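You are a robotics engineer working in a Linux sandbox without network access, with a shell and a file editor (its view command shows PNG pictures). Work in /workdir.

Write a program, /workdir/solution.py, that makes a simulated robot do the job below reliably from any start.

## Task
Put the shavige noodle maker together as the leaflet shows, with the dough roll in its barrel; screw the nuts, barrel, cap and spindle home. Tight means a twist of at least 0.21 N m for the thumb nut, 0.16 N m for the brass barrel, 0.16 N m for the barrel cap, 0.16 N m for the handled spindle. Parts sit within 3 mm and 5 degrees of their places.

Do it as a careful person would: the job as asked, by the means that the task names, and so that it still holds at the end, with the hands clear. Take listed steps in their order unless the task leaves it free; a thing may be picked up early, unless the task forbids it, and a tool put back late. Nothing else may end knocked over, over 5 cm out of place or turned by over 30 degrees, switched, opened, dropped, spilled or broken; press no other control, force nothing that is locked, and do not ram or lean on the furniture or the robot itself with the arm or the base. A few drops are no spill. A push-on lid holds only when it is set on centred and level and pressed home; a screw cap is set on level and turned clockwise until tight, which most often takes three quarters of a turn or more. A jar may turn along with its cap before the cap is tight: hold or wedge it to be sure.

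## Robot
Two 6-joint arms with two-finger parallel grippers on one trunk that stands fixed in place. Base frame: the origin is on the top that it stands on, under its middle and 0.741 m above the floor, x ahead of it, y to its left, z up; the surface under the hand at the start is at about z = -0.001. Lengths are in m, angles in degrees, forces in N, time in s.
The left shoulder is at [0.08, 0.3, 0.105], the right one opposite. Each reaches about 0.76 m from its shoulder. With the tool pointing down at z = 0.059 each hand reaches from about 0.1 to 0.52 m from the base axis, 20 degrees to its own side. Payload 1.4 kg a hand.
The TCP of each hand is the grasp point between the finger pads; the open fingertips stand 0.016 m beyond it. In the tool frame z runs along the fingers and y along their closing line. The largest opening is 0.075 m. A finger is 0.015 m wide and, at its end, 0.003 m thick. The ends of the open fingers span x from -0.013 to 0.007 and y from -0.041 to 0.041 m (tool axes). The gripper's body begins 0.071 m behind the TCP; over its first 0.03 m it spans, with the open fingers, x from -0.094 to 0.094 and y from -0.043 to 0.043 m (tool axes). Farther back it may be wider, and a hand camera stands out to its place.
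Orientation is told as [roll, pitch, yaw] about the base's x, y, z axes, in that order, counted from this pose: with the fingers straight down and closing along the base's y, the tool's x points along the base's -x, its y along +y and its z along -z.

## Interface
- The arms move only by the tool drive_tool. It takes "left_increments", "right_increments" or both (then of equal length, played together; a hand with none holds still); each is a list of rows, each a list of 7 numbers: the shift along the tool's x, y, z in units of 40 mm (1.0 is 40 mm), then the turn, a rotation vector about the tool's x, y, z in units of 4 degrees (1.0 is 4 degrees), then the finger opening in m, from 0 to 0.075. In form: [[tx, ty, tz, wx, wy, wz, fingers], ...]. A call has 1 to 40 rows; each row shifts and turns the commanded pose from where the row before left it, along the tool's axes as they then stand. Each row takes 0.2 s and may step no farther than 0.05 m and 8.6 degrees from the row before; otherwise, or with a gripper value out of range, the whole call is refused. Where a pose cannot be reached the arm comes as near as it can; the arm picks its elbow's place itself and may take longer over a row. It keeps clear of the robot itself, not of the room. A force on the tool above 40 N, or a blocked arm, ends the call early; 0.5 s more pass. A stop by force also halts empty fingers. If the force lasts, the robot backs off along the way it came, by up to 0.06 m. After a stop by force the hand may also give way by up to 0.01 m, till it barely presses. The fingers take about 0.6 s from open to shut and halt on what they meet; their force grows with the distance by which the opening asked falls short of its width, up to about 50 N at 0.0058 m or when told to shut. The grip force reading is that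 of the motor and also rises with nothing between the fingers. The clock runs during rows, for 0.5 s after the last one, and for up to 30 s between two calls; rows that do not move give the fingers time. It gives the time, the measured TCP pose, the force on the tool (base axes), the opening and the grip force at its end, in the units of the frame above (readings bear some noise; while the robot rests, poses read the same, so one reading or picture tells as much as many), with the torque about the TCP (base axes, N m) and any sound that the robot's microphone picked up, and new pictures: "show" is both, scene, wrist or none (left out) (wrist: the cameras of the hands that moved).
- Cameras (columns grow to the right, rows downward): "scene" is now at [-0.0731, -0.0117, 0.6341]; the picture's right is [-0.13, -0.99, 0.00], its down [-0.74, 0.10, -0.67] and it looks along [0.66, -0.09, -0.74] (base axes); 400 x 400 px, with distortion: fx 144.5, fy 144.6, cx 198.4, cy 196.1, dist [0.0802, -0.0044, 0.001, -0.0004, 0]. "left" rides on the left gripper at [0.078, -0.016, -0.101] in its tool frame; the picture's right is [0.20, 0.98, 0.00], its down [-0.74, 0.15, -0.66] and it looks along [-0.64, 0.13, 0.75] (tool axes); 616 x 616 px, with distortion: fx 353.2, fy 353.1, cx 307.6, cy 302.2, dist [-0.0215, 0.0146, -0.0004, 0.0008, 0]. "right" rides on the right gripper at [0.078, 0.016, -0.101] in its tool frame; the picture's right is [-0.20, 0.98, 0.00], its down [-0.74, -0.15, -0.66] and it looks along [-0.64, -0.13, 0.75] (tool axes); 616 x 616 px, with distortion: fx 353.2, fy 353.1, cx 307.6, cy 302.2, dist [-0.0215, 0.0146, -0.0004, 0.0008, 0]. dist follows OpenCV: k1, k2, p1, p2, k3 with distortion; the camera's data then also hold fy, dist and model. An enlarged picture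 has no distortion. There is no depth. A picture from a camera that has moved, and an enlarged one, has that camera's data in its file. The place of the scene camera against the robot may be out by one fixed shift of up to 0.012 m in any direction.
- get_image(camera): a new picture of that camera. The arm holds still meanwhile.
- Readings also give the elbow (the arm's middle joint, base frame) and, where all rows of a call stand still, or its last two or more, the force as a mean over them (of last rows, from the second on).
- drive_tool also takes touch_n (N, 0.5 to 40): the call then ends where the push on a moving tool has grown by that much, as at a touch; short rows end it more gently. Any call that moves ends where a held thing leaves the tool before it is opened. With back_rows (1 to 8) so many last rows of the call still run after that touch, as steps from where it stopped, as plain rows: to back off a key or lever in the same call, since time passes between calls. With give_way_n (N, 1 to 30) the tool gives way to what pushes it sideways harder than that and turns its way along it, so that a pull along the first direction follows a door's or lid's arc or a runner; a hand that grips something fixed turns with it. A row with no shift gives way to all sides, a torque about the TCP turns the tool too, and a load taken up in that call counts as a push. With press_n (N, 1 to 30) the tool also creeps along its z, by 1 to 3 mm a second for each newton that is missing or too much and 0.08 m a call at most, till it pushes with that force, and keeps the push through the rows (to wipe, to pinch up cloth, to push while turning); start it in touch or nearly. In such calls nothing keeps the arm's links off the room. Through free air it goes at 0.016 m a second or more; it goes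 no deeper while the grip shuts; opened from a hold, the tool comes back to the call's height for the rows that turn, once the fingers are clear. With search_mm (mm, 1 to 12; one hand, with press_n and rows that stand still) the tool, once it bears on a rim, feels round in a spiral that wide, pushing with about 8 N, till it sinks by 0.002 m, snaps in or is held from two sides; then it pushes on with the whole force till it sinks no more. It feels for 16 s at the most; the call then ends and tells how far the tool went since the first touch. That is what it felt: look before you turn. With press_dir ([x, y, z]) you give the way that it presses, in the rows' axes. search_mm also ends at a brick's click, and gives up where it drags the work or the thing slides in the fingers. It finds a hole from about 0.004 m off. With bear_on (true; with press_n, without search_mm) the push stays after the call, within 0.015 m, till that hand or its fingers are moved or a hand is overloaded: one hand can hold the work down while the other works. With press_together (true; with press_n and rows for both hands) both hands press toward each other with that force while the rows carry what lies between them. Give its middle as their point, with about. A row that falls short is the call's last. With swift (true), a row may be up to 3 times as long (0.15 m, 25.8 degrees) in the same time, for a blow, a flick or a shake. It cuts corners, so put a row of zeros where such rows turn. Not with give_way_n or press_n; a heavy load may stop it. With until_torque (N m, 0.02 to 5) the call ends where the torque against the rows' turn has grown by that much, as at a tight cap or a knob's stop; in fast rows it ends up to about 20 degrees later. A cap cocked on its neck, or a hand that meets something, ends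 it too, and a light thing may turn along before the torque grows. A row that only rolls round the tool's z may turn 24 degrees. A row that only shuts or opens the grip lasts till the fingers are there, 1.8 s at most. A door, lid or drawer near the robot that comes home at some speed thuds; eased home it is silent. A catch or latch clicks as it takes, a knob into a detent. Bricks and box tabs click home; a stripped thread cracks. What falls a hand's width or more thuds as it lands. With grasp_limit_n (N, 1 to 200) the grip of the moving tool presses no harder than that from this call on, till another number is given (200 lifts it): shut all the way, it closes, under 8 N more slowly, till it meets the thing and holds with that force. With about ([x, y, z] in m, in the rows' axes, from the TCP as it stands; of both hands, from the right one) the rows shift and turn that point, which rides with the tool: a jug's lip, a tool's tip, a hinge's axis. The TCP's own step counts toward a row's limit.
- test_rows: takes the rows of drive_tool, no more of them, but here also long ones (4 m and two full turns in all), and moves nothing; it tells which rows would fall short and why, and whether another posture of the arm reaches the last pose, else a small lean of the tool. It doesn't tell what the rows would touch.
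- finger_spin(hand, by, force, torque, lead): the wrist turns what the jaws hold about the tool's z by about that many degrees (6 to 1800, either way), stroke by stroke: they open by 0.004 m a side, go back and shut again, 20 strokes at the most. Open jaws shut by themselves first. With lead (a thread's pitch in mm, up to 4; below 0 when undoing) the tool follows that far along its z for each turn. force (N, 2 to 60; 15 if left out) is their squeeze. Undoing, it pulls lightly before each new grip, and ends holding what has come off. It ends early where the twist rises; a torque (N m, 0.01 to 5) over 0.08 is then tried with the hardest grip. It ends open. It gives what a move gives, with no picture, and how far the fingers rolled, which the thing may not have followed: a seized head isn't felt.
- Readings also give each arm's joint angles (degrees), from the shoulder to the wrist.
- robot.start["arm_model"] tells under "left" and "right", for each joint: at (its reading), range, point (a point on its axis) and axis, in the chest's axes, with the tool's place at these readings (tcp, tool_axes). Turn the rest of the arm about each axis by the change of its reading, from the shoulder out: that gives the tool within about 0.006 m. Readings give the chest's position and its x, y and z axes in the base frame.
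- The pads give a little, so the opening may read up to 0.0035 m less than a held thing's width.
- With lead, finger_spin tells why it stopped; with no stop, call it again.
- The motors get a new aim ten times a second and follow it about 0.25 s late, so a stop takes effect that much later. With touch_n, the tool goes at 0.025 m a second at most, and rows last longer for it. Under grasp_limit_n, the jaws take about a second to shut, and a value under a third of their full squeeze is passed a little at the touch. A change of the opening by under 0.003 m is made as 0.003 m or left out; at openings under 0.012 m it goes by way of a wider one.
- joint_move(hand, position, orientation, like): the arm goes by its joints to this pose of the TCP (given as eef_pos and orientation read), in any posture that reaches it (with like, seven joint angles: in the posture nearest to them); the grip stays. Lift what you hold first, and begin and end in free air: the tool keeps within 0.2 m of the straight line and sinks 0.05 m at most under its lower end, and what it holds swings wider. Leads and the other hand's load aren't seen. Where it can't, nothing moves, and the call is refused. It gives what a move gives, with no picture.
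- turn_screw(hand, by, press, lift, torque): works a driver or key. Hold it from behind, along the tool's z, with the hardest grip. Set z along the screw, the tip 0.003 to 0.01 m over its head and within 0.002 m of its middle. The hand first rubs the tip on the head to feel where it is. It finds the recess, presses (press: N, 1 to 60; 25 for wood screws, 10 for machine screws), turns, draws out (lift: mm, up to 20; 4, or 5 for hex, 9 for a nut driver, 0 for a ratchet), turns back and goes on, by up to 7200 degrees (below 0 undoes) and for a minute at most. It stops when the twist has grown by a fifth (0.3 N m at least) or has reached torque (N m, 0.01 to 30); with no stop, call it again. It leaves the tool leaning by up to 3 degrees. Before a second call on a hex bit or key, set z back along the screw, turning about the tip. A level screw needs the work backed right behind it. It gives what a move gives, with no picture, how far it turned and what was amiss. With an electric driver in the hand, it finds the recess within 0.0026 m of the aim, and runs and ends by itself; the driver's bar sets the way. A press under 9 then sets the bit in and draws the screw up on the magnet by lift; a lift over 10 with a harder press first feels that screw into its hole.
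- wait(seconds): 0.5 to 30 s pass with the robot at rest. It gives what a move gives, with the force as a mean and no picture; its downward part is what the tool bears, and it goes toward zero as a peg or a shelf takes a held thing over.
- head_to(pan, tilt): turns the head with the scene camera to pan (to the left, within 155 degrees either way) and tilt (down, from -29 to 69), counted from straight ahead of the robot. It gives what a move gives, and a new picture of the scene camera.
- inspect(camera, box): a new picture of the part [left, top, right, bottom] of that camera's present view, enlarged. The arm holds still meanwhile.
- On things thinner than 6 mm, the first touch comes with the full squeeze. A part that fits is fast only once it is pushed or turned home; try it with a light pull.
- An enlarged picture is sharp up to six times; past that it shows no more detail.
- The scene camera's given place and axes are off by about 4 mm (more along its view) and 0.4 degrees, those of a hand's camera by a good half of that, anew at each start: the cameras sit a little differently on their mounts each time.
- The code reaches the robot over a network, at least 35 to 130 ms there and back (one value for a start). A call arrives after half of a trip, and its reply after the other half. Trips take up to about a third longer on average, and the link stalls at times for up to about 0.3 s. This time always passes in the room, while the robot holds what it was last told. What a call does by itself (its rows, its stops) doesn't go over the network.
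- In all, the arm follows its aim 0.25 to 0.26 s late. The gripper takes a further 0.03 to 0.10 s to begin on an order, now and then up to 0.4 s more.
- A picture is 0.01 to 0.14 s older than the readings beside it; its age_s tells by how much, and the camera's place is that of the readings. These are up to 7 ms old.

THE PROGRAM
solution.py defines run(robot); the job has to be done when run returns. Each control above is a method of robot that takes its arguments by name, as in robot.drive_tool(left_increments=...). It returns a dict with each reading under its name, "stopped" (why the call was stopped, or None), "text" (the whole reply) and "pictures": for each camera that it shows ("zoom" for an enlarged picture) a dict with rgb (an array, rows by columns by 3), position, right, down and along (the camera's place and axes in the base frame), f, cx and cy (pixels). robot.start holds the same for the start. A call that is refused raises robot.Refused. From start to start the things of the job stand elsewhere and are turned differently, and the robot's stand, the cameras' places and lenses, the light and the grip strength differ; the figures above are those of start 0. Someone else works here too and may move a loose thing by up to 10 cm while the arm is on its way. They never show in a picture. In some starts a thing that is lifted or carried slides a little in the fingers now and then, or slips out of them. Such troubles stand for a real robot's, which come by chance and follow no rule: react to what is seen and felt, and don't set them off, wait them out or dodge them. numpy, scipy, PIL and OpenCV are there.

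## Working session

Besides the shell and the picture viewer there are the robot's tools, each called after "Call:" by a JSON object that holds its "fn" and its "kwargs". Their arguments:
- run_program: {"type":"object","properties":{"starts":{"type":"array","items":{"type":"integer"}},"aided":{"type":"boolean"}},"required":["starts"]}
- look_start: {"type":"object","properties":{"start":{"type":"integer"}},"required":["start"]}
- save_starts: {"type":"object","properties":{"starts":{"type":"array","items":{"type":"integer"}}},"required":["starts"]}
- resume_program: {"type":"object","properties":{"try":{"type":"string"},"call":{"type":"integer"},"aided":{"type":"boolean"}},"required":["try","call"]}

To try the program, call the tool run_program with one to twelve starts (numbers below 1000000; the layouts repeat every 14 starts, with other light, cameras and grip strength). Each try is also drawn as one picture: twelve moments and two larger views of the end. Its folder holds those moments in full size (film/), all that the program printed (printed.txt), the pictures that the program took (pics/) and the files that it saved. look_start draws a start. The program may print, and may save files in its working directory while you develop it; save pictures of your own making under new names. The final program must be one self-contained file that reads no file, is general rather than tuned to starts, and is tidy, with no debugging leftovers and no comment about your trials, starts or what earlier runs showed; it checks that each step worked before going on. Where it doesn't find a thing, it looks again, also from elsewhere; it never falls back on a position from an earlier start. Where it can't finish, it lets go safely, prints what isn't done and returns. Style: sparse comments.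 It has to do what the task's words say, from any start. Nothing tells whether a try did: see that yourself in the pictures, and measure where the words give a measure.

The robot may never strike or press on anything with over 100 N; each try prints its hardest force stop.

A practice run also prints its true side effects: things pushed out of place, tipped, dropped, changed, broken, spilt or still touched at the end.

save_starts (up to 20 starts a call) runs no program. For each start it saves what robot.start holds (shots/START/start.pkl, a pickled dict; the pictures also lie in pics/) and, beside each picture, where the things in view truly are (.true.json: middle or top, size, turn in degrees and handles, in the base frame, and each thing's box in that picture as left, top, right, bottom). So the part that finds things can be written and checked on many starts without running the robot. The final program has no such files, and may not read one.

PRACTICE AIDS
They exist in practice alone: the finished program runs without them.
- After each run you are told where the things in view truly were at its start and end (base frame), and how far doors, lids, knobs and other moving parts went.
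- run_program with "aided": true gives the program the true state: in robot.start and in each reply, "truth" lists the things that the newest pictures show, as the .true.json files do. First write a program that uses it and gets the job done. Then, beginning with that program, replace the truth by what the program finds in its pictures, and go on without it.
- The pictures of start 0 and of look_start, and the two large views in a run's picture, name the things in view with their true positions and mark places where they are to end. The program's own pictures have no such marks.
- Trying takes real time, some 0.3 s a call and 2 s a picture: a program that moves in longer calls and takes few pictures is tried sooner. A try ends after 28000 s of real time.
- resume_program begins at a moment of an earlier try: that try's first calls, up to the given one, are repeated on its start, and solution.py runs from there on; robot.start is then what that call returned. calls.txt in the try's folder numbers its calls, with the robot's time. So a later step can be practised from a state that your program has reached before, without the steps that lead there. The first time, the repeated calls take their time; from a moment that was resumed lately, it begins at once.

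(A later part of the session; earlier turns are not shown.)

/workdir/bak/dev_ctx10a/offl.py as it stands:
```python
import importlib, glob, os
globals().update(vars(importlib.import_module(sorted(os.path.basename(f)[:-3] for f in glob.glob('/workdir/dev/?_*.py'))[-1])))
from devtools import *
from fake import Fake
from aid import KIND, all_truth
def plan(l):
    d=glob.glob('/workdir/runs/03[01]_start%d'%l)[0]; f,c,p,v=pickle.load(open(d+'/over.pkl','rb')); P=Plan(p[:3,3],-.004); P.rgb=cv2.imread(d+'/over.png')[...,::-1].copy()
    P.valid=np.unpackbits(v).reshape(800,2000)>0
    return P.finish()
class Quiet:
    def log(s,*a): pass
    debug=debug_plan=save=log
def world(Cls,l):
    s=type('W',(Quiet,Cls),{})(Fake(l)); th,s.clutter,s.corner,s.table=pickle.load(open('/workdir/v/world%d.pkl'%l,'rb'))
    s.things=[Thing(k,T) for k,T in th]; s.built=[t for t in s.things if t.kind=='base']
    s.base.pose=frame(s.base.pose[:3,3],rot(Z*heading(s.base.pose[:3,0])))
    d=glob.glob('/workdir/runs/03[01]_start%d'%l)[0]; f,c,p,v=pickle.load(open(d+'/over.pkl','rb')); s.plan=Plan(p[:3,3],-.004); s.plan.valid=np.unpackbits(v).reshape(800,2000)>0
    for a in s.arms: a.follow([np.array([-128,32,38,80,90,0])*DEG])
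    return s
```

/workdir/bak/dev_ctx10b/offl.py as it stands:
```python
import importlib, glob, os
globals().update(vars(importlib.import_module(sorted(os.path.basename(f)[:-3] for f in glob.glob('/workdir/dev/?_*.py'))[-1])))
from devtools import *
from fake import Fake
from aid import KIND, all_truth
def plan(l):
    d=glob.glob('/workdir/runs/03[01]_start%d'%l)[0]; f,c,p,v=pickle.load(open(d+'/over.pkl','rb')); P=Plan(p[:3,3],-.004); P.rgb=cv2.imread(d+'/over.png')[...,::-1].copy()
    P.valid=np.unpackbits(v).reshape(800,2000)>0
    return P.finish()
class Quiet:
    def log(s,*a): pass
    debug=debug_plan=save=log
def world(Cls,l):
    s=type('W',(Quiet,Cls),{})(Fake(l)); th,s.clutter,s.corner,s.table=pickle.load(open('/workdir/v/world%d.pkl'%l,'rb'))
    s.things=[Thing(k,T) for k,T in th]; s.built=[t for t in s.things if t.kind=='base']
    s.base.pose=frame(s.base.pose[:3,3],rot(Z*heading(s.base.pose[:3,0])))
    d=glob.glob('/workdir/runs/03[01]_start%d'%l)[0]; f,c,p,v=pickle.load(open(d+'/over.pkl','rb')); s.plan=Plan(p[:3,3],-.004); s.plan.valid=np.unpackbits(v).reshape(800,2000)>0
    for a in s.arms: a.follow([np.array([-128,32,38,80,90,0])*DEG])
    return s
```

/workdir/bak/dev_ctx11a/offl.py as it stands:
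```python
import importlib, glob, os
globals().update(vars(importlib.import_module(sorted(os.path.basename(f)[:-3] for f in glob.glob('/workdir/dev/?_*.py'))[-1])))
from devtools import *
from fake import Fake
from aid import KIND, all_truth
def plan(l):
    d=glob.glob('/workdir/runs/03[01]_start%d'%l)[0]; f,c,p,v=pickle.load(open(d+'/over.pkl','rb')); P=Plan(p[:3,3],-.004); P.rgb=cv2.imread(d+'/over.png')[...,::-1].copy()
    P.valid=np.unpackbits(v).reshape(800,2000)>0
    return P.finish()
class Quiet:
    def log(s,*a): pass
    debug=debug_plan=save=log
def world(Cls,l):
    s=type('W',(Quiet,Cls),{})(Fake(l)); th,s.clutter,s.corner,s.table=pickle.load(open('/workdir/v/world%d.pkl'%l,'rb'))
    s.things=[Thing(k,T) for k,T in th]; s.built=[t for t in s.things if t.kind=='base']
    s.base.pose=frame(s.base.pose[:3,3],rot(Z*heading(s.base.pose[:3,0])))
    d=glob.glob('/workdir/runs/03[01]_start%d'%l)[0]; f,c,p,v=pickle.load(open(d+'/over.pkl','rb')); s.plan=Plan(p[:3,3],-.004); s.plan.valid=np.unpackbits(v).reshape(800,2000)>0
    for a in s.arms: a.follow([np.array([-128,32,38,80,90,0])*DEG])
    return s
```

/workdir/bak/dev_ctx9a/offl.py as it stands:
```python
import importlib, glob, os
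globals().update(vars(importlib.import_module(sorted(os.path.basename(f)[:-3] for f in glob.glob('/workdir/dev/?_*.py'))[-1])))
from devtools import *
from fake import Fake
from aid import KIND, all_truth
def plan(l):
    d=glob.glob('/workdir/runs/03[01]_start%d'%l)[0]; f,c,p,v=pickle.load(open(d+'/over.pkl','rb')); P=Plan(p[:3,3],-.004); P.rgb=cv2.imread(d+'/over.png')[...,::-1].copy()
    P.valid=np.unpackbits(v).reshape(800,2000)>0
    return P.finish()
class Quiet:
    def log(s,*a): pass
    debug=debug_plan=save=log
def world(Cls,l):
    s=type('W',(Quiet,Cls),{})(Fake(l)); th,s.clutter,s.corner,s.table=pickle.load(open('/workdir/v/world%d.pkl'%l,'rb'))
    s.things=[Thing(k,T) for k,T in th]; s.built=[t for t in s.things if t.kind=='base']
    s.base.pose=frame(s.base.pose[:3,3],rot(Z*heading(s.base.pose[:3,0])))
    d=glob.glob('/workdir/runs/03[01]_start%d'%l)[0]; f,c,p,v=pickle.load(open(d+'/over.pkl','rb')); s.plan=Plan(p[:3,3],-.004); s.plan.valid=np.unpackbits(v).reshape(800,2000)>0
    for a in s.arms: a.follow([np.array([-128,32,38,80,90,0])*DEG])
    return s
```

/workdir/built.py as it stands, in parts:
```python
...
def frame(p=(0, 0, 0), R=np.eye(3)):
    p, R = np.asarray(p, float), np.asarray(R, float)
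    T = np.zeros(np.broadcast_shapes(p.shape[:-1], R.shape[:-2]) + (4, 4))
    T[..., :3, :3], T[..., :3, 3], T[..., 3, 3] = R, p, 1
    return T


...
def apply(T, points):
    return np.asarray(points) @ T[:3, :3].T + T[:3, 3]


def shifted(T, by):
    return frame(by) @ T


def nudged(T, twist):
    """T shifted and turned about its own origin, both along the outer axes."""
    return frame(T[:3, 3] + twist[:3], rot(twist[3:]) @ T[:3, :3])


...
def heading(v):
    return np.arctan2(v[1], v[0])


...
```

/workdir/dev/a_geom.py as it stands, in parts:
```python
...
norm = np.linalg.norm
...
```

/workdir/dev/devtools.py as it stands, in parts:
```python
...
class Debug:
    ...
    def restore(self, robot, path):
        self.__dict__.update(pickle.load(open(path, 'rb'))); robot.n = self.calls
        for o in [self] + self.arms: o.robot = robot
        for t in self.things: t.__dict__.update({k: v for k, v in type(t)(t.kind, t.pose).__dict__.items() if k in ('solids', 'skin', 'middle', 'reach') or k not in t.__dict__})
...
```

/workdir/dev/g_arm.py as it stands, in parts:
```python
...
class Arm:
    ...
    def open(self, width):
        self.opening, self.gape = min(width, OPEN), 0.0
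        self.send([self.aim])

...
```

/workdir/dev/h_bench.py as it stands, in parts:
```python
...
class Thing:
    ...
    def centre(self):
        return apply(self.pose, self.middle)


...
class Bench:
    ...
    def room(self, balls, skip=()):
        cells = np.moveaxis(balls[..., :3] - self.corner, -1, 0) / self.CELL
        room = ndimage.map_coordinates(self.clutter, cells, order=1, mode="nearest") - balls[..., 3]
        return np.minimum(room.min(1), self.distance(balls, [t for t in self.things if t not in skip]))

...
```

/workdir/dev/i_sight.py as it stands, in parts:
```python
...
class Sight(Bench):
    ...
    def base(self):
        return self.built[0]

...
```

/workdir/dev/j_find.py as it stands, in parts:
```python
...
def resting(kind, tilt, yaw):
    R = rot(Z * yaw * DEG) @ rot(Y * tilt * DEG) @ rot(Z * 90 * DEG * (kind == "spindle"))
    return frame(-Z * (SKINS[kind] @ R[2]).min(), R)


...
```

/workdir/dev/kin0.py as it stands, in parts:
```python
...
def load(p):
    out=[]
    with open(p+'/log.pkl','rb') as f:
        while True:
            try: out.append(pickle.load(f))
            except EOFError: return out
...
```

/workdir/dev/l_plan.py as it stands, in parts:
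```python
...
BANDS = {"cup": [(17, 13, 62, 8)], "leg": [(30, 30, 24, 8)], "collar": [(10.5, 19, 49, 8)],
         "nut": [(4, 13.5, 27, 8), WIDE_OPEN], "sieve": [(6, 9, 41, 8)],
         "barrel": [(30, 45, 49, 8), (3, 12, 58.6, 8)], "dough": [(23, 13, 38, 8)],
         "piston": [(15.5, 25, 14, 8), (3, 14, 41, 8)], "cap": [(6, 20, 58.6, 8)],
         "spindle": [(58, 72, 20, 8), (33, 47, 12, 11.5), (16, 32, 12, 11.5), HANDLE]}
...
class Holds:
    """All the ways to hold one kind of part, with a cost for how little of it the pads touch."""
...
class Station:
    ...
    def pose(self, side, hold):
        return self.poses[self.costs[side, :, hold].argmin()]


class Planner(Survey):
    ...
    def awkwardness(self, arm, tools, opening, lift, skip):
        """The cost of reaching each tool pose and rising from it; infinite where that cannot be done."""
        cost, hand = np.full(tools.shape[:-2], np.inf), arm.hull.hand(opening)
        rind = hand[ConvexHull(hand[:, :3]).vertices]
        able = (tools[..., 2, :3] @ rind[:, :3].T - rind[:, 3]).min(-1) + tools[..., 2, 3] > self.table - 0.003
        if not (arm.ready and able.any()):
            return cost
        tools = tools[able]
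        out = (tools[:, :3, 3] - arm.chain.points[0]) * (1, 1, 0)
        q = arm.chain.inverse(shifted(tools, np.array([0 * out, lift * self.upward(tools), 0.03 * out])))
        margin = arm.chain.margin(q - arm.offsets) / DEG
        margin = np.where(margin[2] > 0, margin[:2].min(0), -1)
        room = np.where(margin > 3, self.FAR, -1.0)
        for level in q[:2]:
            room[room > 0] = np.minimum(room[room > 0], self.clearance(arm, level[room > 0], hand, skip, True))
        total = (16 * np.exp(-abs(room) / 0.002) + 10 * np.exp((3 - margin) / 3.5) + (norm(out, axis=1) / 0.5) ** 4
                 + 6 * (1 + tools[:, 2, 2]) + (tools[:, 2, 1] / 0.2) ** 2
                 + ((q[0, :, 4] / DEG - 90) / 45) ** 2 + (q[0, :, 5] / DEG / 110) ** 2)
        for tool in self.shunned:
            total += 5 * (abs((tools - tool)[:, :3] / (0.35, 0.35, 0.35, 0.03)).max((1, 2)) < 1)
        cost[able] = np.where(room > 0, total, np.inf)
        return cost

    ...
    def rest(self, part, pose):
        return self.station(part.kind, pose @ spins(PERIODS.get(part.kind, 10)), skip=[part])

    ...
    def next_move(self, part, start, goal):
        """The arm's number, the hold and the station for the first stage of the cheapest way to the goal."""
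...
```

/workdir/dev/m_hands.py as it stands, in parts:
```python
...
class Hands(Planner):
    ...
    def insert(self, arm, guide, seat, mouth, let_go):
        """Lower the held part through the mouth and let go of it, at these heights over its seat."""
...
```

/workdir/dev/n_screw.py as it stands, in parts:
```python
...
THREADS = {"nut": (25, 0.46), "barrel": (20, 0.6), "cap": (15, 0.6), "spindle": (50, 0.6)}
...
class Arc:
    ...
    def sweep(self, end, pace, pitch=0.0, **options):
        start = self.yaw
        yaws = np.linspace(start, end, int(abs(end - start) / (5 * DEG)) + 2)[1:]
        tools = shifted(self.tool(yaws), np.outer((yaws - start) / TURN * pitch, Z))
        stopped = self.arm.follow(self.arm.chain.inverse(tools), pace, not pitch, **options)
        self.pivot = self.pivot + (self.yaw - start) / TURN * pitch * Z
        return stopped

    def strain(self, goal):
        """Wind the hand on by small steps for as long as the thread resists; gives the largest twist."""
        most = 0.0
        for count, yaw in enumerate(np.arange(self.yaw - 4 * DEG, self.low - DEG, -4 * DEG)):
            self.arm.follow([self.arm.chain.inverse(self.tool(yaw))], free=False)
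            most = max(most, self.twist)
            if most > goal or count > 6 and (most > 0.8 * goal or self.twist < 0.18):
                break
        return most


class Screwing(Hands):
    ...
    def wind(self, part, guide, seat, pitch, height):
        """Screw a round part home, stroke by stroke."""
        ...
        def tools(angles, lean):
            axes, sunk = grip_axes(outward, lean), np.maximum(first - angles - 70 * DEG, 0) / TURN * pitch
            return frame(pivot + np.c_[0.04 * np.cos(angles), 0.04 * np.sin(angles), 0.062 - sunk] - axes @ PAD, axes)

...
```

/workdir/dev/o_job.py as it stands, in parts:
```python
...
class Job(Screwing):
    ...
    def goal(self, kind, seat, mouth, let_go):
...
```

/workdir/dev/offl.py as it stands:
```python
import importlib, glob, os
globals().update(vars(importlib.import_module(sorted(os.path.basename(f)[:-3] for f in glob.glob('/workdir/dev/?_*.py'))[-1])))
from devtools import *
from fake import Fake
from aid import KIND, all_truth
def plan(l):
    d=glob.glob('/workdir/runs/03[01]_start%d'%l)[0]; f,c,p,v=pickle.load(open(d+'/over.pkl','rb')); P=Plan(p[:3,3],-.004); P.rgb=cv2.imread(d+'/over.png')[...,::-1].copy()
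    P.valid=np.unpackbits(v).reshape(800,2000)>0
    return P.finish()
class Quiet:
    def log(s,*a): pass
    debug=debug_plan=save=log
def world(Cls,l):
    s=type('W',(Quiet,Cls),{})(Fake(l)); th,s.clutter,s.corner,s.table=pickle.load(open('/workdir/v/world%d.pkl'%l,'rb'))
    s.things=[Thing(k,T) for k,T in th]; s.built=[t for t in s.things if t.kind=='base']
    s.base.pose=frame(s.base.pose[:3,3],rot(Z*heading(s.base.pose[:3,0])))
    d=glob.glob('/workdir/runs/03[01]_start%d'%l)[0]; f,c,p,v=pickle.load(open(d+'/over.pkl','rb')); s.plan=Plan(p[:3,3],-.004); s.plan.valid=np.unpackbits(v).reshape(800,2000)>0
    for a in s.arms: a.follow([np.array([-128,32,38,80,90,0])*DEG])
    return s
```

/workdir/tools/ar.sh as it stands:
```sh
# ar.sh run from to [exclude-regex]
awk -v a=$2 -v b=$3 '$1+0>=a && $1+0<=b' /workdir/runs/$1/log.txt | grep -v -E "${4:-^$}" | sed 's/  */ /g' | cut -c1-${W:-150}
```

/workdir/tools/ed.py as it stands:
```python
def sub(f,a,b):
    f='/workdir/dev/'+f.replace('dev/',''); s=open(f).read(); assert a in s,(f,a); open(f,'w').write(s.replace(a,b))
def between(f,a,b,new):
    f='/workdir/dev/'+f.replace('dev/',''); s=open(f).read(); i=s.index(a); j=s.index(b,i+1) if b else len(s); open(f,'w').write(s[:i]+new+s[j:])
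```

```bash
cd /workdir && cat tools/dry.py tools/par.sh dev/fake.py; python - <<'E'
import sys,pickle; sys.path.insert(0,'dev')
from a_geom import *
for l in range(14):
    th,*_=pickle.load(open('v/world%d.pkl'%l,'rb'))
    d=sorted([(round(min(norm(T[:2,3]-(0.06,s*.3)) for s in(1,-1)),2),k) for k,T in th if k not in('plate','saucer','holder')])
    sp=[T for k,T in th if k=='spindle'][0]
    print(l,[(float(a),b) for a,b in d[:2]+d[-3:]],'spindle up' if sp[2,2]>.5 else 'lying')
E
```

```text
# dry run of the whole job on the kinematic stand-in with perfect vision
import sys,traceback; sys.path.insert(0,'/workdir/dev')
from offl import *
class F: pass
class Dry(Job):
    def look(s,arm,*a): f=F(); f.pose=s.camera(arm); return f
    def cross_check(s,arm,g):
        m=arm.load.centre; a,b=(unit(s.camera(x)[:3,3]-m) for x in (arm,arm.load.witness)); s.wit='wit az%.0f el%.0f d%.2f'%(abs(wrap(heading(a)-heading(b)))/DEG,np.arcsin(b[2])/DEG,norm(s.camera(arm.load.witness)[:3,3]-m))
    wit='NO WITNESS'
    def match(s,t,view,prior,guesses=(),anchor=None,thorough=0):
        f=F(); f.pose=t.pose.copy(); f.score=f.seen=1.; return f
    def pick(s,arm,part,n): s.robot.grip=s.holds[part.kind].widths[n]-.001; super().pick(arm,part,n)
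    def embrace(s,arc,*a): s.robot.grip=arc.band[2]*MM-.001; super().embrace(arc,*a)
    def tighten(s,arc,kind,pitch): arc.arm.shut(50); arc.sweep(arc.yaw-20*DEG,.7,pitch); arc.strain(.4); return True
Arm.FRICTION=Arm.PLAY=Arm.SOFTNESS=np.zeros(6)
import m_hands; m_hands.trace_thread=lambda p,*a:p
for l in map(int,sys.argv[1:]):
    t0=time.time(); s=world(Dry,l); out=[]
    s.log=lambda *a: a[0]=='move' and (abs(a[5])>35 or a[2]=='stop') and out.append('%s%s %s l%d'%(a[1][:4],'*' if a[2]=='stop' else '','LR'[a[3]],a[5])) or a[0]=='wrench' and out.append(str(np.round(a[2:])))
    for k,p in (('sieve',(.143,-.377)),('piston',(.138,-.402))):
        if s.missing([k]): s.things.append(Thing(k,frame((*p,s.table))))
    try:
        for st in STEPS: s.step(*st)
        s.clear_hands()
    except Exception: print(traceback.format_exc()[-900:])
    print(l,' | '.join(out),s.wit,'cpu %.0fs sim %.0fs calls %d'%(time.time()-t0,s.robot.t,s.robot.n))
#!/bin/bash
# par.sh script : run script on layouts 0-13 in two processes
export OMP_NUM_THREADS=1 OPENBLAS_NUM_THREADS=1
python $1 0 1 2 3 4 5 6 > /tmp/p0.txt 2>&1 &
python $1 7 8 9 10 11 12 13 > /tmp/p1.txt 2>&1; wait; cat /tmp/p0.txt /tmp/p1.txt
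"""Offline stand-in: kinematic robot without pictures."""
from i_sight import *
import pickle
class Fake:
    class Refused(Exception): pass
    def __init__(s,layout):
        s.start=pickle.load(open('/workdir/shots/%d/start.pkl'%layout,'rb')); s.state={k:v for k,v in s.start.items() if k.startswith(('left_','right_'))}; s.n=0; s.t=0; s.truth=[]
        s.ch={k:Chain(s.start['arm_model'][k],s.start['chest position']) for k in ('left','right')}
    def drive_tool(s,**k):
        s.n+=1
        for side in ('left','right'):
            rows=k.get(side+'_increments')
            if not rows: continue
            T=frame(s.state[side+'_eef_pos'],Rotation.from_euler('xyz',s.state[side+'_orientation'],degrees=True).as_matrix()@DOWN)
            m=3 if k.get('swift') else 1
            for r in np.array(rows):
                assert norm(r[:3])*.04<=.05*m and norm(r[3:6])*4<=8.6*m and 0<=r[6]<=.075
                T=T@frame(r[:3]*.04,rot(r[3:6]*4*DEG))
            s.t+=.2*len(rows)+.6
            s.state[side+'_eef_pos']=T[:3,3]; s.state[side+'_orientation']=Rotation.from_matrix(T[:3,:3]@DOWN).as_euler('xyz',degrees=True); s.state[side+'_joint angles']=np.insert(s.ch[side].inverse(T)/DEG,2,0); s.state[side+'_width']=r[6] if r[6] else getattr(s,'grip',0)
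        return dict(s.state,stopped=None,text='')
    def joint_move(s,**k): return dict(s.state,stopped=None,text='')
0 [(0.14, 'cap'), (0.17, 'spindle'), (0.45, 'dough'), (0.47, 'leg'), (0.48, 'barrel')] lying
1 [(0.15, 'nut'), (0.24, 'leg'), (0.52, 'spindle'), (0.57, 'piston'), (0.63, 'cap')] lying
2 [(0.13, 'nut'), (0.15, 'sieve'), (0.47, 'cap'), (0.48, 'collar'), (0.57, 'spindle')] lying
3 [(0.14, 'nut'), (0.15, 'barrel'), (0.38, 'dough'), (0.4, 'leg'), (0.43, 'cap')] spindle up
4 [(0.11, 'barrel'), (0.16, 'nut'), (0.51, 'cap'), (0.59, 'spindle'), (0.65, 'piston')] spindle up
5 [(0.12, 'sieve'), (0.14, 'nut'), (0.5, 'nut'), (0.54, 'dough'), (0.63, 'spindle')] lying
6 [(0.12, 'nut'), (0.13, 'piston'), (0.36, 'base'), (0.43, 'spindle'), (0.45, 'nut')] lying
7 [(0.09, 'nut'), (0.13, 'piston'), (0.38, 'base'), (0.47, 'spindle'), (0.49, 'dough')] lying
8 [(0.09, 'leg'), (0.13, 'cap'), (0.4, 'spindle'), (0.42, 'dough'), (0.44, 'leg')] lying
9 [(0.11, 'sieve'), (0.14, 'cup'), (0.41, 'collar'), (0.42, 'spindle'), (0.5, 'piston')] lying
10 [(0.17, 'nut'), (0.2, 'leg'), (0.4, 'collar'), (0.46, 'leg'), (0.49, 'spindle')] spindle up
11 [(0.18, 'nut'), (0.22, 'cup'), (0.42, 'collar'), (0.42, 'dough'), (0.56, 'spindle')] lying
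12 [(0.15, 'cup'), (0.19, 'sieve'), (0.46, 'collar'), (0.5, 'barrel'), (0.53, 'spindle')] spindle up
13 [(0.13, 'nut'), (0.14, 'sieve'), (0.41, 'cap'), (0.45, 'dough'), (0.52, 'spindle')] lying
```

```bash
cd /workdir && cat > tools/mc.py <<'E'
# can each part be picked at all, when jittered or moved by up to 10 cm?
import sys; sys.path.insert(0,'/workdir/dev')
from offl import *
for l in map(int,sys.argv[1:]):
    s=world(Job,l); rng=np.random.default_rng(l); out=[]
    for kind,guide,h,*_ in STEPS:
        ps=[t for t in s.things if t.kind==kind and t not in s.built]
        if not ps: continue
        p=min(ps,key=lambda p:(s.rest(p,p.pose).best+s.holds[kind].costs).min()); home=p.pose; res=[[],[]]
        if kind=='spindle' and home[2,2]<.5:
            T=resting(kind,86,heading(home[:3,2])/DEG); home=shifted(T,np.r_[(p.centre-apply(T,p.middle))[:2],s.table])
        for mode in (0,1):
            for _ in range(300):
                if len(res[mode])>=(24 if kind=='spindle' else 8): break
                if mode:
                    if kind=='spindle' and home[2,2]>.5: break
                    a=rng.uniform(0,7); d=rng.uniform(.03,.1); p.pose=shifted(home,d*np.array([np.cos(a),np.sin(a),0]))
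                    b=np.insert(apply(p.pose,p.skin),3,0,1)[None]
                    if s.room(b,[p])<.025 or min(norm(p.centre[:2]-a.chain.points[0][:2]) for a in s.arms)>.62 or p.centre[0]<.03 or norm(p.centre[:2])<.12: continue
                else: p.pose=home
                p.pose=nudged(p.pose,rng.normal(0,1,6)*(2,2,1.5,1,1,1)*TWIST)
                c=(s.rest(p,p.pose).best+s.holds[kind].costs).min(); res[mode].append((c,p.centre))
        for mode in (0,1):
            bad=[c for v,c in res[mode] if v==np.inf]
            if bad: out.append('%s %s %d/%d %s'%(kind,('jit','mov')[mode],len(bad),len(res[mode]),bad[0][:2]))
        n=sum(t.kind==kind for t in s.built); p.pose=s.base.pose@shifted(STUDS[n] if kind in('leg','nut') else np.eye(4),Z*h*MM); s.built.append(p)
    print(l,' | '.join(out))
E
time timeout 570 tools/par.sh tools/mc.py
```

```text
0 
1 
2 
3 
4 
5 
6 
7 
8 
9 sieve jit 1/8 [ 0.16 -0.34]
10 
11 spindle mov 1/24 [ 0.62 -0.54]
12 
13 spindle mov 5/24 [ 0.68 -0.35]
real	8m57.140s
user	17m23.454s
sys	0m4.827s
```

```bash
cd /workdir && python - <<'E'
import json,glob
for l in range(14):
    seen=False
    for f in glob.glob('shots/%d/pics/*.true.json'%l):
        d=json.load(open(f)); d=d if isinstance(d,list) else d.get('things',d)
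        for t in d:
            if 'spindle' in t['name'] and 'handled' in t['name'] and not seen: print(l,{k:t[k] for k in t if k in('centre','tilt','size','foot_top_z')}); seen=True
E
grep -n "spindle" dev/j_find.py
```

```text
0 {'centre': [0.192, -0.314, 0.009], 'size': [0.104, 0.02, 0.077], 'tilt': 90, 'foot_top_z': [-0.001, 0.019]}
1 {'centre': [0.469, -0.578, 0.004], 'size': [0.104, 0.02, 0.077], 'tilt': 90, 'foot_top_z': [-0.008, 0.016]}
2 {'centre': [0.505, -0.64, 0.005], 'size': [0.104, 0.02, 0.077], 'tilt': 90, 'foot_top_z': [-0.005, 0.015]}
3 {'centre': [0.405, -0.346, 0.034], 'size': [0.104, 0.02, 0.077], 'tilt': 0, 'foot_top_z': [-0.004, 0.073]}
4 {'centre': [0.618, -0.473, 0.037], 'size': [0.104, 0.02, 0.077], 'tilt': 0, 'foot_top_z': [-0.002, 0.075]}
5 {'centre': [0.554, -0.653, 0.004], 'size': [0.104, 0.02, 0.077], 'tilt': 90, 'foot_top_z': [-0.006, 0.014]}
6 {'centre': [0.458, -0.271, 0.0], 'size': [0.104, 0.02, 0.077], 'tilt': 87, 'foot_top_z': [-0.015, 0.015]}
7 {'centre': [0.497, -0.364, 0.004], 'size': [0.104, 0.02, 0.077], 'tilt': 90, 'foot_top_z': [-0.006, 0.014]}
8 {'centre': [0.488, -0.266, 0.008], 'size': [0.104, 0.02, 0.077], 'tilt': 90, 'foot_top_z': [-0.005, 0.02]}
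9 {'centre': [0.429, -0.425, 0.003], 'size': [0.104, 0.02, 0.077], 'tilt': 90, 'foot_top_z': [-0.007, 0.013]}
10 {'centre': [0.405, -0.646, 0.037], 'size': [0.104, 0.02, 0.077], 'tilt': 0, 'foot_top_z': [-0.002, 0.075]}
11 {'centre': [0.589, -0.537, 0.001], 'size': [0.104, 0.02, 0.077], 'tilt': 90, 'foot_top_z': [-0.009, 0.011]}
12 {'centre': [0.568, -0.415, 0.036], 'size': [0.104, 0.02, 0.077], 'tilt': 0, 'foot_top_z': [-0.003, 0.074]}
13 {'centre': [0.617, -0.304, 0.003], 'size': [0.104, 0.02, 0.077], 'tilt': 90, 'foot_top_z': [-0.007, 0.013]}
5:         "cap": (1, "warm", 0.5), "holder": (1, "warm", 0.45), "spindle": (1, "warm", 0.28), "leg": (3, "warm", 0.55),
10:         "barrel": (94, 180), "dough": (90,), "piston": (90, 142, 180), "cap": (90, 136, 180), "spindle": (90,)}
13:LEAST = {"spindle": 0.35}
17:    R = rot(Z * yaw * DEG) @ rot(Y * tilt * DEG) @ rot(Z * 90 * DEG * (kind == "spindle"))
133:        for tilt in (0,) + TILTS.get(kind, ())[:9 if tumbled else kind in ("barrel", "spindle")]:
```

```bash
cd /workdir && python - <<'E'
import sys; sys.path.insert(0,'tools')
from ed import *
sub('l_plan.py','''        able = (tools[..., 2, :3] @ rind[:, :3].T - rind[:, 3]).min(-1) + tools[..., 2, 3] > self.table - 0.003
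''','''        lowest = (tools[..., 2, :3] @ rind[:, :3].T - rind[:, 3]).min(-1) + tools[..., 2, 3] - self.table
        able = lowest > -0.006
''')
sub('l_plan.py','''                 + 6 * (1 + tools[:, 2, 2]) + (tools[:, 2, 1] / 0.2) ** 2
''','''                 + 6 * (1 + tools[:, 2, 2]) + (tools[:, 2, 1] / 0.2) ** 2 + 20 * (lowest[able] < -0.003)
''')
E
cat > tools/s47.py <<'E'
import sys; sys.path.insert(0,'dev')
from offl import *
s=world(Job,5); Debug.restore(s,s.robot,'runs/050_start47/state_13.pkl'); s.holds={k:Holds(k,s.arms[0].hull) for k in BANDS}; s.log=print
p=[t for t in s.things if t.kind=='spindle'][0]; home=p.pose
g=s.goal('spindle',s.base.pose@frame(Z*.164),.02,.016)
for c in (p.centre,[.5555,-.653,.0063]):
    p.pose=home; p.pose=shifted(home,np.array(c)-p.centre); t=time.time(); print(p.centre/MM)
    try: s.next_move(p,s.rest(p,p.pose),g)
    except Trouble as e: print(e)
    print(time.time()-t)
E
python tools/s47.py
```

```text
[ 556.96 -657.89    5.3 ]
move spindle stop 1 lean -7.500000000000004 16.6 cost 38.25655046565024 3.1189060642092747 2.0553543706964557 25.81726635150737
13.220874786376953
[ 555.5 -653.     6.3]
move spindle stop 1 lean -45.00000000000001 12.0 cost 32.105494039556454 3.1040582726326744 8.137486634920538 26.257412137823636
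13.182363986968994
```

```bash
cd /workdir && N=8 python tools/show.py 050_start47 4 420 0734_check,0739_check,0747_held,0754_check,0756_check,0758_check,0767_held,0771_held 2>&1 | tail -3; sed -n 1,30p tools/show.py
```

```text
    ~~~~~~~~~~~^^^^^^^^^^^^^^^^^
cv2.error: OpenCV(4.12.0) /io/opencv/modules/imgcodecs/src/loadsave.cpp:1146: error: (-215:Assertion failed) !_img.empty() in function 'imwrite'

# show.py run cols size pattern... : overlays of debug fits -> v/a.png
import sys,glob,pickle,os; sys.path.insert(0,'/workdir/dev'); sys.path.insert(0,'/workdir/tools')
from f_body import *
from devtools import overlay, U
from lm import mont
def get(f):
    d=pickle.load(open(f,'rb')); sc=[(s,T) for s,T in zip([FINGERS[-1],FINGERS[1],PALM]*2,d['screens'])]
    v=View(cv2.imdecode(d['jpg'],1),d['f'],d['centre'],d['pose'],sc+[(SHAPES[k],T) for k,T in d['others']])
    return d,v,[Group(SHAPES[k],T) for k,T in d['rel']]
if __name__=='__main__':
    raw='raw' in sys.argv; fs=[f for p in sys.argv[4:] for f in sorted(glob.glob(f'/workdir/runs/{sys.argv[1]}/dbg/*{p}*.pkl'))]; ims=[]
    fs=fs[:int(os.environ.get('N',24))]
    for f in fs:
        d,v,s=get(f); ims.append(overlay(v,[] if raw else [(s,d['fit'])],int(sys.argv[3])))
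    mont(ims,int(sys.argv[2]),int(sys.argv[3]),[f.split('/')[-3][9:]+' '+os.path.basename(f)[:-4] for f in fs])
```

View /workdir/v/a.png

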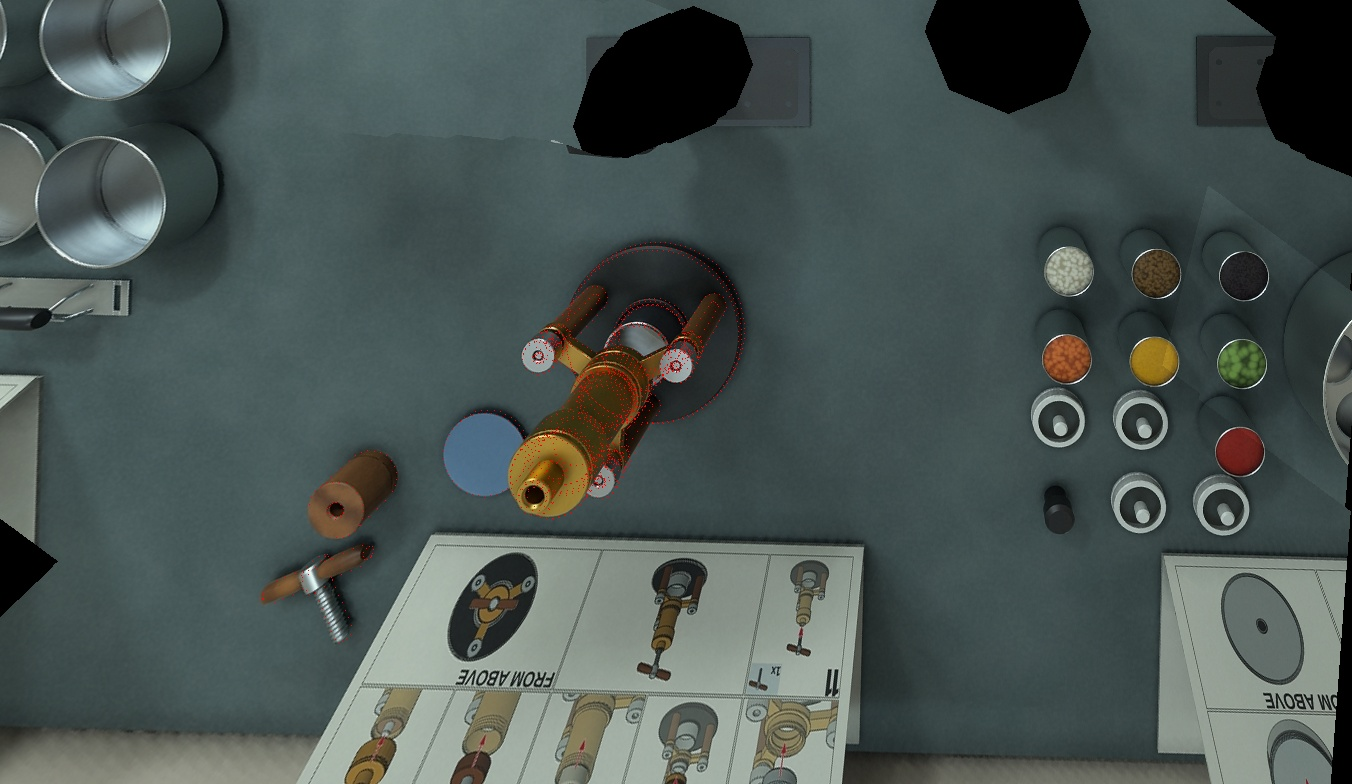

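```bash
cd /workdir && N=8 python tools/show.py 050_start47 4 420 0734_check 0739_check 0747_held 0754_check 0756_check 0758_check 0767_held 0771_held 2>&1 | tail -3; sh tools/ar.sh 050_start47 730 745 | cut -c1-130; sh tools/ar.sh 050_start47 760 772 | cut -c1-130
```

```text
730 1252s examined spindle score 0.75 seen 1.00 [ 2.37 0.53 -1.88 2.54 0.85 1.43]
730 1252s identify spindle 12.14 [ 554.96 -652.37 5.95] 86.64 [-3. -3. 12. 12.]
730 1252s move spindle stop 1 lean 30.0 16.6 cost 10.83 3.13 5.8 25.77
731 1272s arrived [-1.94 0.75 -8.7 0.71 1.03 0.1 ] ADRIFT
733 1274s arrived [ 0.41 -0.36 -4.53 0.05 0.18 -0.12] 
734 1274s check spindle score 0.51 seen 1.00 [-10.99 -1.79 1.84 -0.86 0.12 -0.36]
735 1275s arrived [ 1.25 -2.29 11.15 -0.83 -1.08 0.17] ADRIFT
737 1277s arrived [ 0.71 -1.91 4.04 -0.37 -0.56 0.02] 
739 1278s check spindle score 0.46 seen 0.87 [ 4.79 4.93 -1.18 2.23 -2.05 0.44]
739 1278s miss [ 2.73 3.9 -3.66 2.24 -1.96 0.58]
740 1280s miss [ 0.52 2.25 -1.54 1.88 -1.18 0.4 ]
741 1281s miss [ 0.05 1.69 -1.72 1.61 -0.94 0.69]
742 1282s miss [-0.78 0.57 -1.5 1.23 -0.54 0.83]
744 1284s shut 14.6
760 1321s shut 11.1
762 1327s arrived [ 0.37 2.78 -0.17 0.45 0.06 0.84] 
765 1338s arrived [-0.83 0.22 5.69 -0.05 -0.19 0.01] 
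767 1339s held spindle score 0.68 seen 0.42 [ 6.31 -4.46 -0.67 -4.78 -8.22 -1.01]
767 1339s target cap score 0.78 seen 0.82 [-1.69 1.62 -1.1 0.32 0.21 0. ]
768 1339s side cap score 0.77 seen 0.79 [ 0.97 -2.93 0.52 -0.22 -0.18 -0. ]
768 1339s cross spindle score 0.56 seen 0.75 [-4.41 3.29 -0.95 2.57 3.45 0.16]
768 1339s grip [ 0.74 -0.45 3.54 0.64 -4.75 1.17]
769 1341s arrived [-0.5 -0.1 1.19 -0.1 -0.02 -0.12] 
771 1342s held spindle score 0.62 seen 0.43 [ 3.61 -2.36 0.42 -3.25 -3.62 -0. ]
771 1342s target cap score 0.79 seen 1.00 [-0.03 0.47 1.84 0.23 -0.5 -0. ]
772 1342s side cap score 0.77 seen 0.79 [ 1.07 -3.31 -1.3 -0.44 0.28 0. ]
772 1342s cross spindle score 0.53 seen 0.77 [-4.45 3.11 -0.63 2.64 3.77 -0.02]
772 1342s grip [ 0.89 -0.58 3.76 0.66 -4.97 1.08]
772 1342s align [-0.65 0.68 -3. 0.47 0.14 0. ]
```

View /workdir/v/a.png

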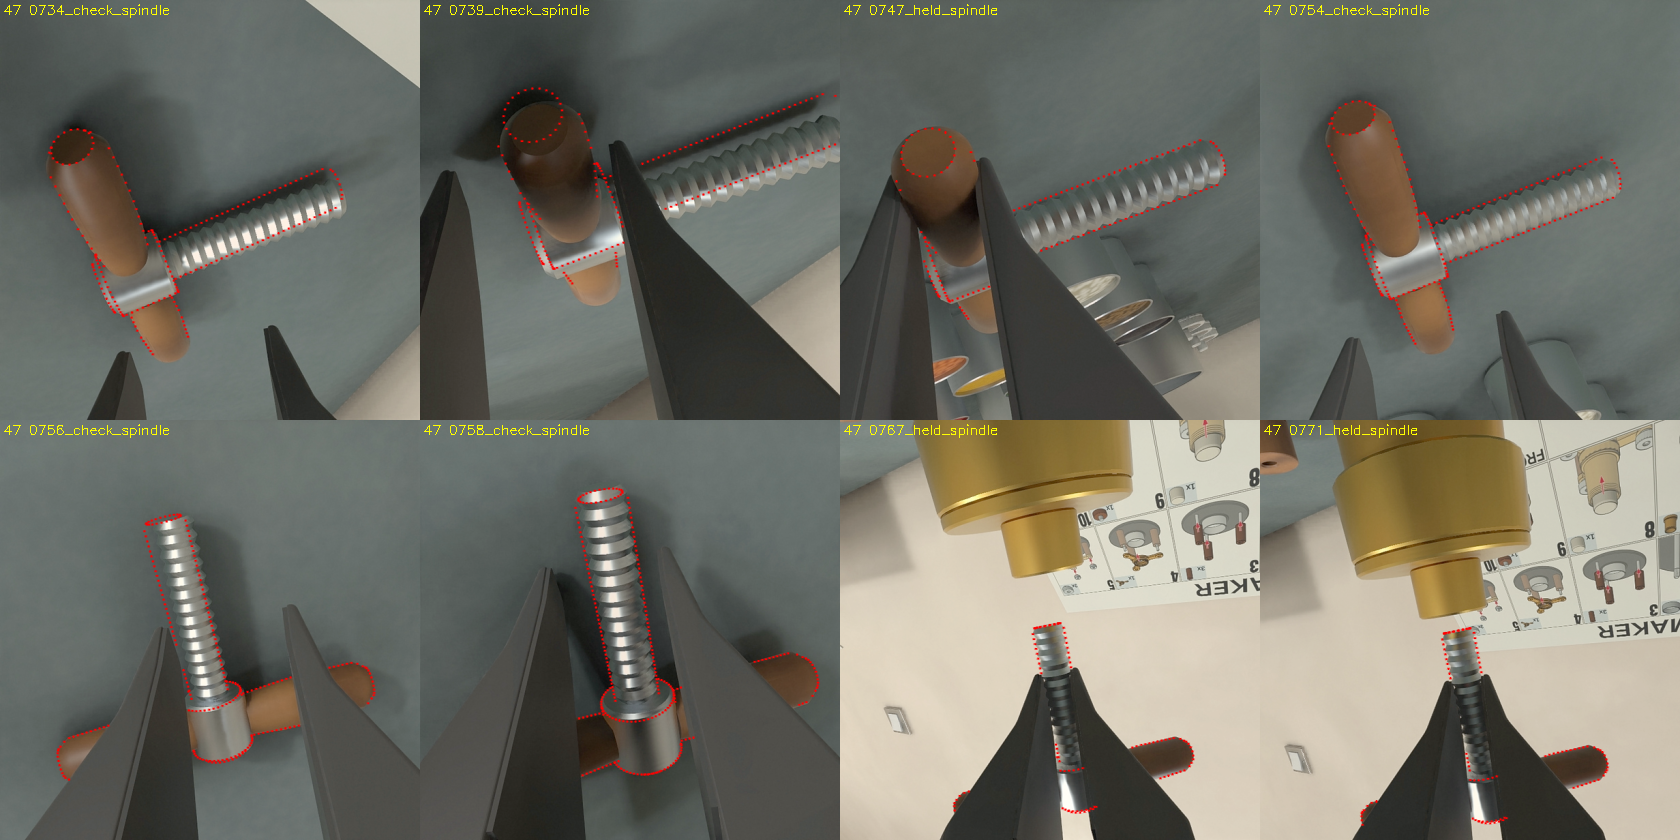

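```bash
cd /workdir && python - <<'E'
import sys; sys.path.insert(0,'tools')
from ed import *
between('n_screw.py','        while arc.yaw > arc.low + 15 * DEG and arc.sweep','    def wind(','''        for _ in range(12):
            if arc.yaw < arc.low + 15 * DEG:
                break
            end = max(arc.yaw - 30 * DEG, arc.low + 10 * DEG)
            if arc.twist > 0.28 or arc.sweep(end, 0.7, pitch, until_torque=0.25):
                twist = arc.strain(THREADS[kind][1])
                self.log("strain", kind, twist, arc.yaw / DEG)
                if twist > 0.8 * THREADS[kind][1]:
                    return True
        return False

''')
E
grep -h "strain" runs/050_*/log.txt runs/045_*/log.txt | awk '{print $4,$5}' | sort | awk '{a[$1]=a[$1]" "$2} END{for(k in a)print k,a[k]}'; (timeout 1200 tools/par.sh tools/dry.py > /tmp/dry.txt 2>&1 &) ; sleep 500; cat /tmp/dry.txt
```

```text
spindle  0.4 0.42 0.65 0.65 0.67 0.75 0.76 0.82 0.87 0.9 0.91 0.94 1.0 1.03
barrel  0.35 0.39 0.61 0.61 0.63 0.64 0.68 0.73 0.74 0.85 0.85 0.89 0.92 0.94 0.96
cap  0.32 0.62 0.63 0.67 0.72 0.76 0.76 0.79 0.85 0.88 0.9 0.96 1.05
nut  0.21 0.42 0.46 0.46 0.47 0.47 0.47 0.47 0.47 0.48 0.48 0.48 0.48 0.48 0.49 0.49 0.49 0.49 0.49 0.49 0.49 0.5 0.5 0.5 0.5 0.5 0.5 0.51 0.51 0.53 0.54 0.55 0.57 0.59 0.64 0.64 0.74
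0 barr R l-45 | spin* R l120 | spin L l67 | [ 40. -11.  99.  32. -62.] wit az90 el14 d0.28 cpu 63s sim 872s calls 487
1 barr R l-45 | cap R l45 | spin* R l-127 | spin R l67 | [ 25. -41.  39.  39.  54.] wit az79 el-10 d0.25 cpu 54s sim 774s calls 471
2 barr R l-67 | spin R l75 | [ 30. -35.  55.   9. -41.] wit az93 el12 d0.27 cpu 52s sim 755s calls 464
3 barr L l-45 | spin R l37 | [30. -2. 88. 88. 16.] wit az98 el-5 d0.36 cpu 47s sim 843s calls 473
4 barr R l67 | pist R l52 | [ 25. -35.  55.  55.  31.] wit az86 el2 d0.27 cpu 53s sim 764s calls 463
5 barr* R l97 | barr R l59 | spin* R l-14 | spin R l75 | [ 30. -50.  30.  30.  58.] wit az82 el7 d0.36 cpu 81s sim 792s calls 484
6 barr R l75 | spin* R l44 | spin R l67 | [  35. -104.   -4.  -44.  -35.] wit az90 el13 d0.28 cpu 65s sim 860s calls 483
7 spin* R l135 | spin L l67 | [ 40. -10. 100.  36. -59.] wit az87 el14 d0.28 cpu 62s sim 890s calls 510
8 leg R l45 | barr R l82 | spin R l97 | [ 40. -98.  -8. -54. -41.] wit az93 el13 d0.28 cpu 59s sim 868s calls 477
9 barr R l75 | spin* R l135 | spin L l67 | [ 30. -11.  89.  29. -55.] wit az103 el-3 d0.24 cpu 66s sim 868s calls 480
10 spin R l37 | [ 30. -52.  38.  38.  11.] wit az99 el-1 d0.44 cpu 36s sim 736s calls 460
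11 barr R l82 | spin* R l-112 | spin R l67 | [ 25. -27.  53.  53.  56.] wit az88 el6 d0.33 cpu 72s sim 770s calls 470
12 barr R l-52 | spin R l37 | [ 30. -14.  76.  76.  14.] wit az94 el-1 d0.41 cpu 40s sim 774s calls 467
13 barr R l75 | spin* R l112 | spin R l67 | [  40. -104.    6.  -52.  -53.] wit az84 el7 d0.30 cpu 61s sim 843s calls 504
```

```bash
cd /workdir && python - <<'E'
import sys; sys.path.insert(0,'tools')
from ed import *
sub('n_screw.py','np.arange(self.yaw - 4 * DEG, self.low - DEG, -4 * DEG)','np.arange(self.yaw - 2 * DEG, self.low - DEG, -2 * DEG)')
sub('n_screw.py','count > 6 and','count > 12 and')
E
mkdir -p bak/dev_ctx12a && cp dev/*.py bak/dev_ctx12a/ && cp tools/sol_dev.py solution.py && echo '{"56":{"peek":1},"58":{"peek":1},"61":{"peek":1},"62":{"peek":1},"65":{"peek":1},"68":{"peek":1}}' > inject.json
```

```text
(no output)
```

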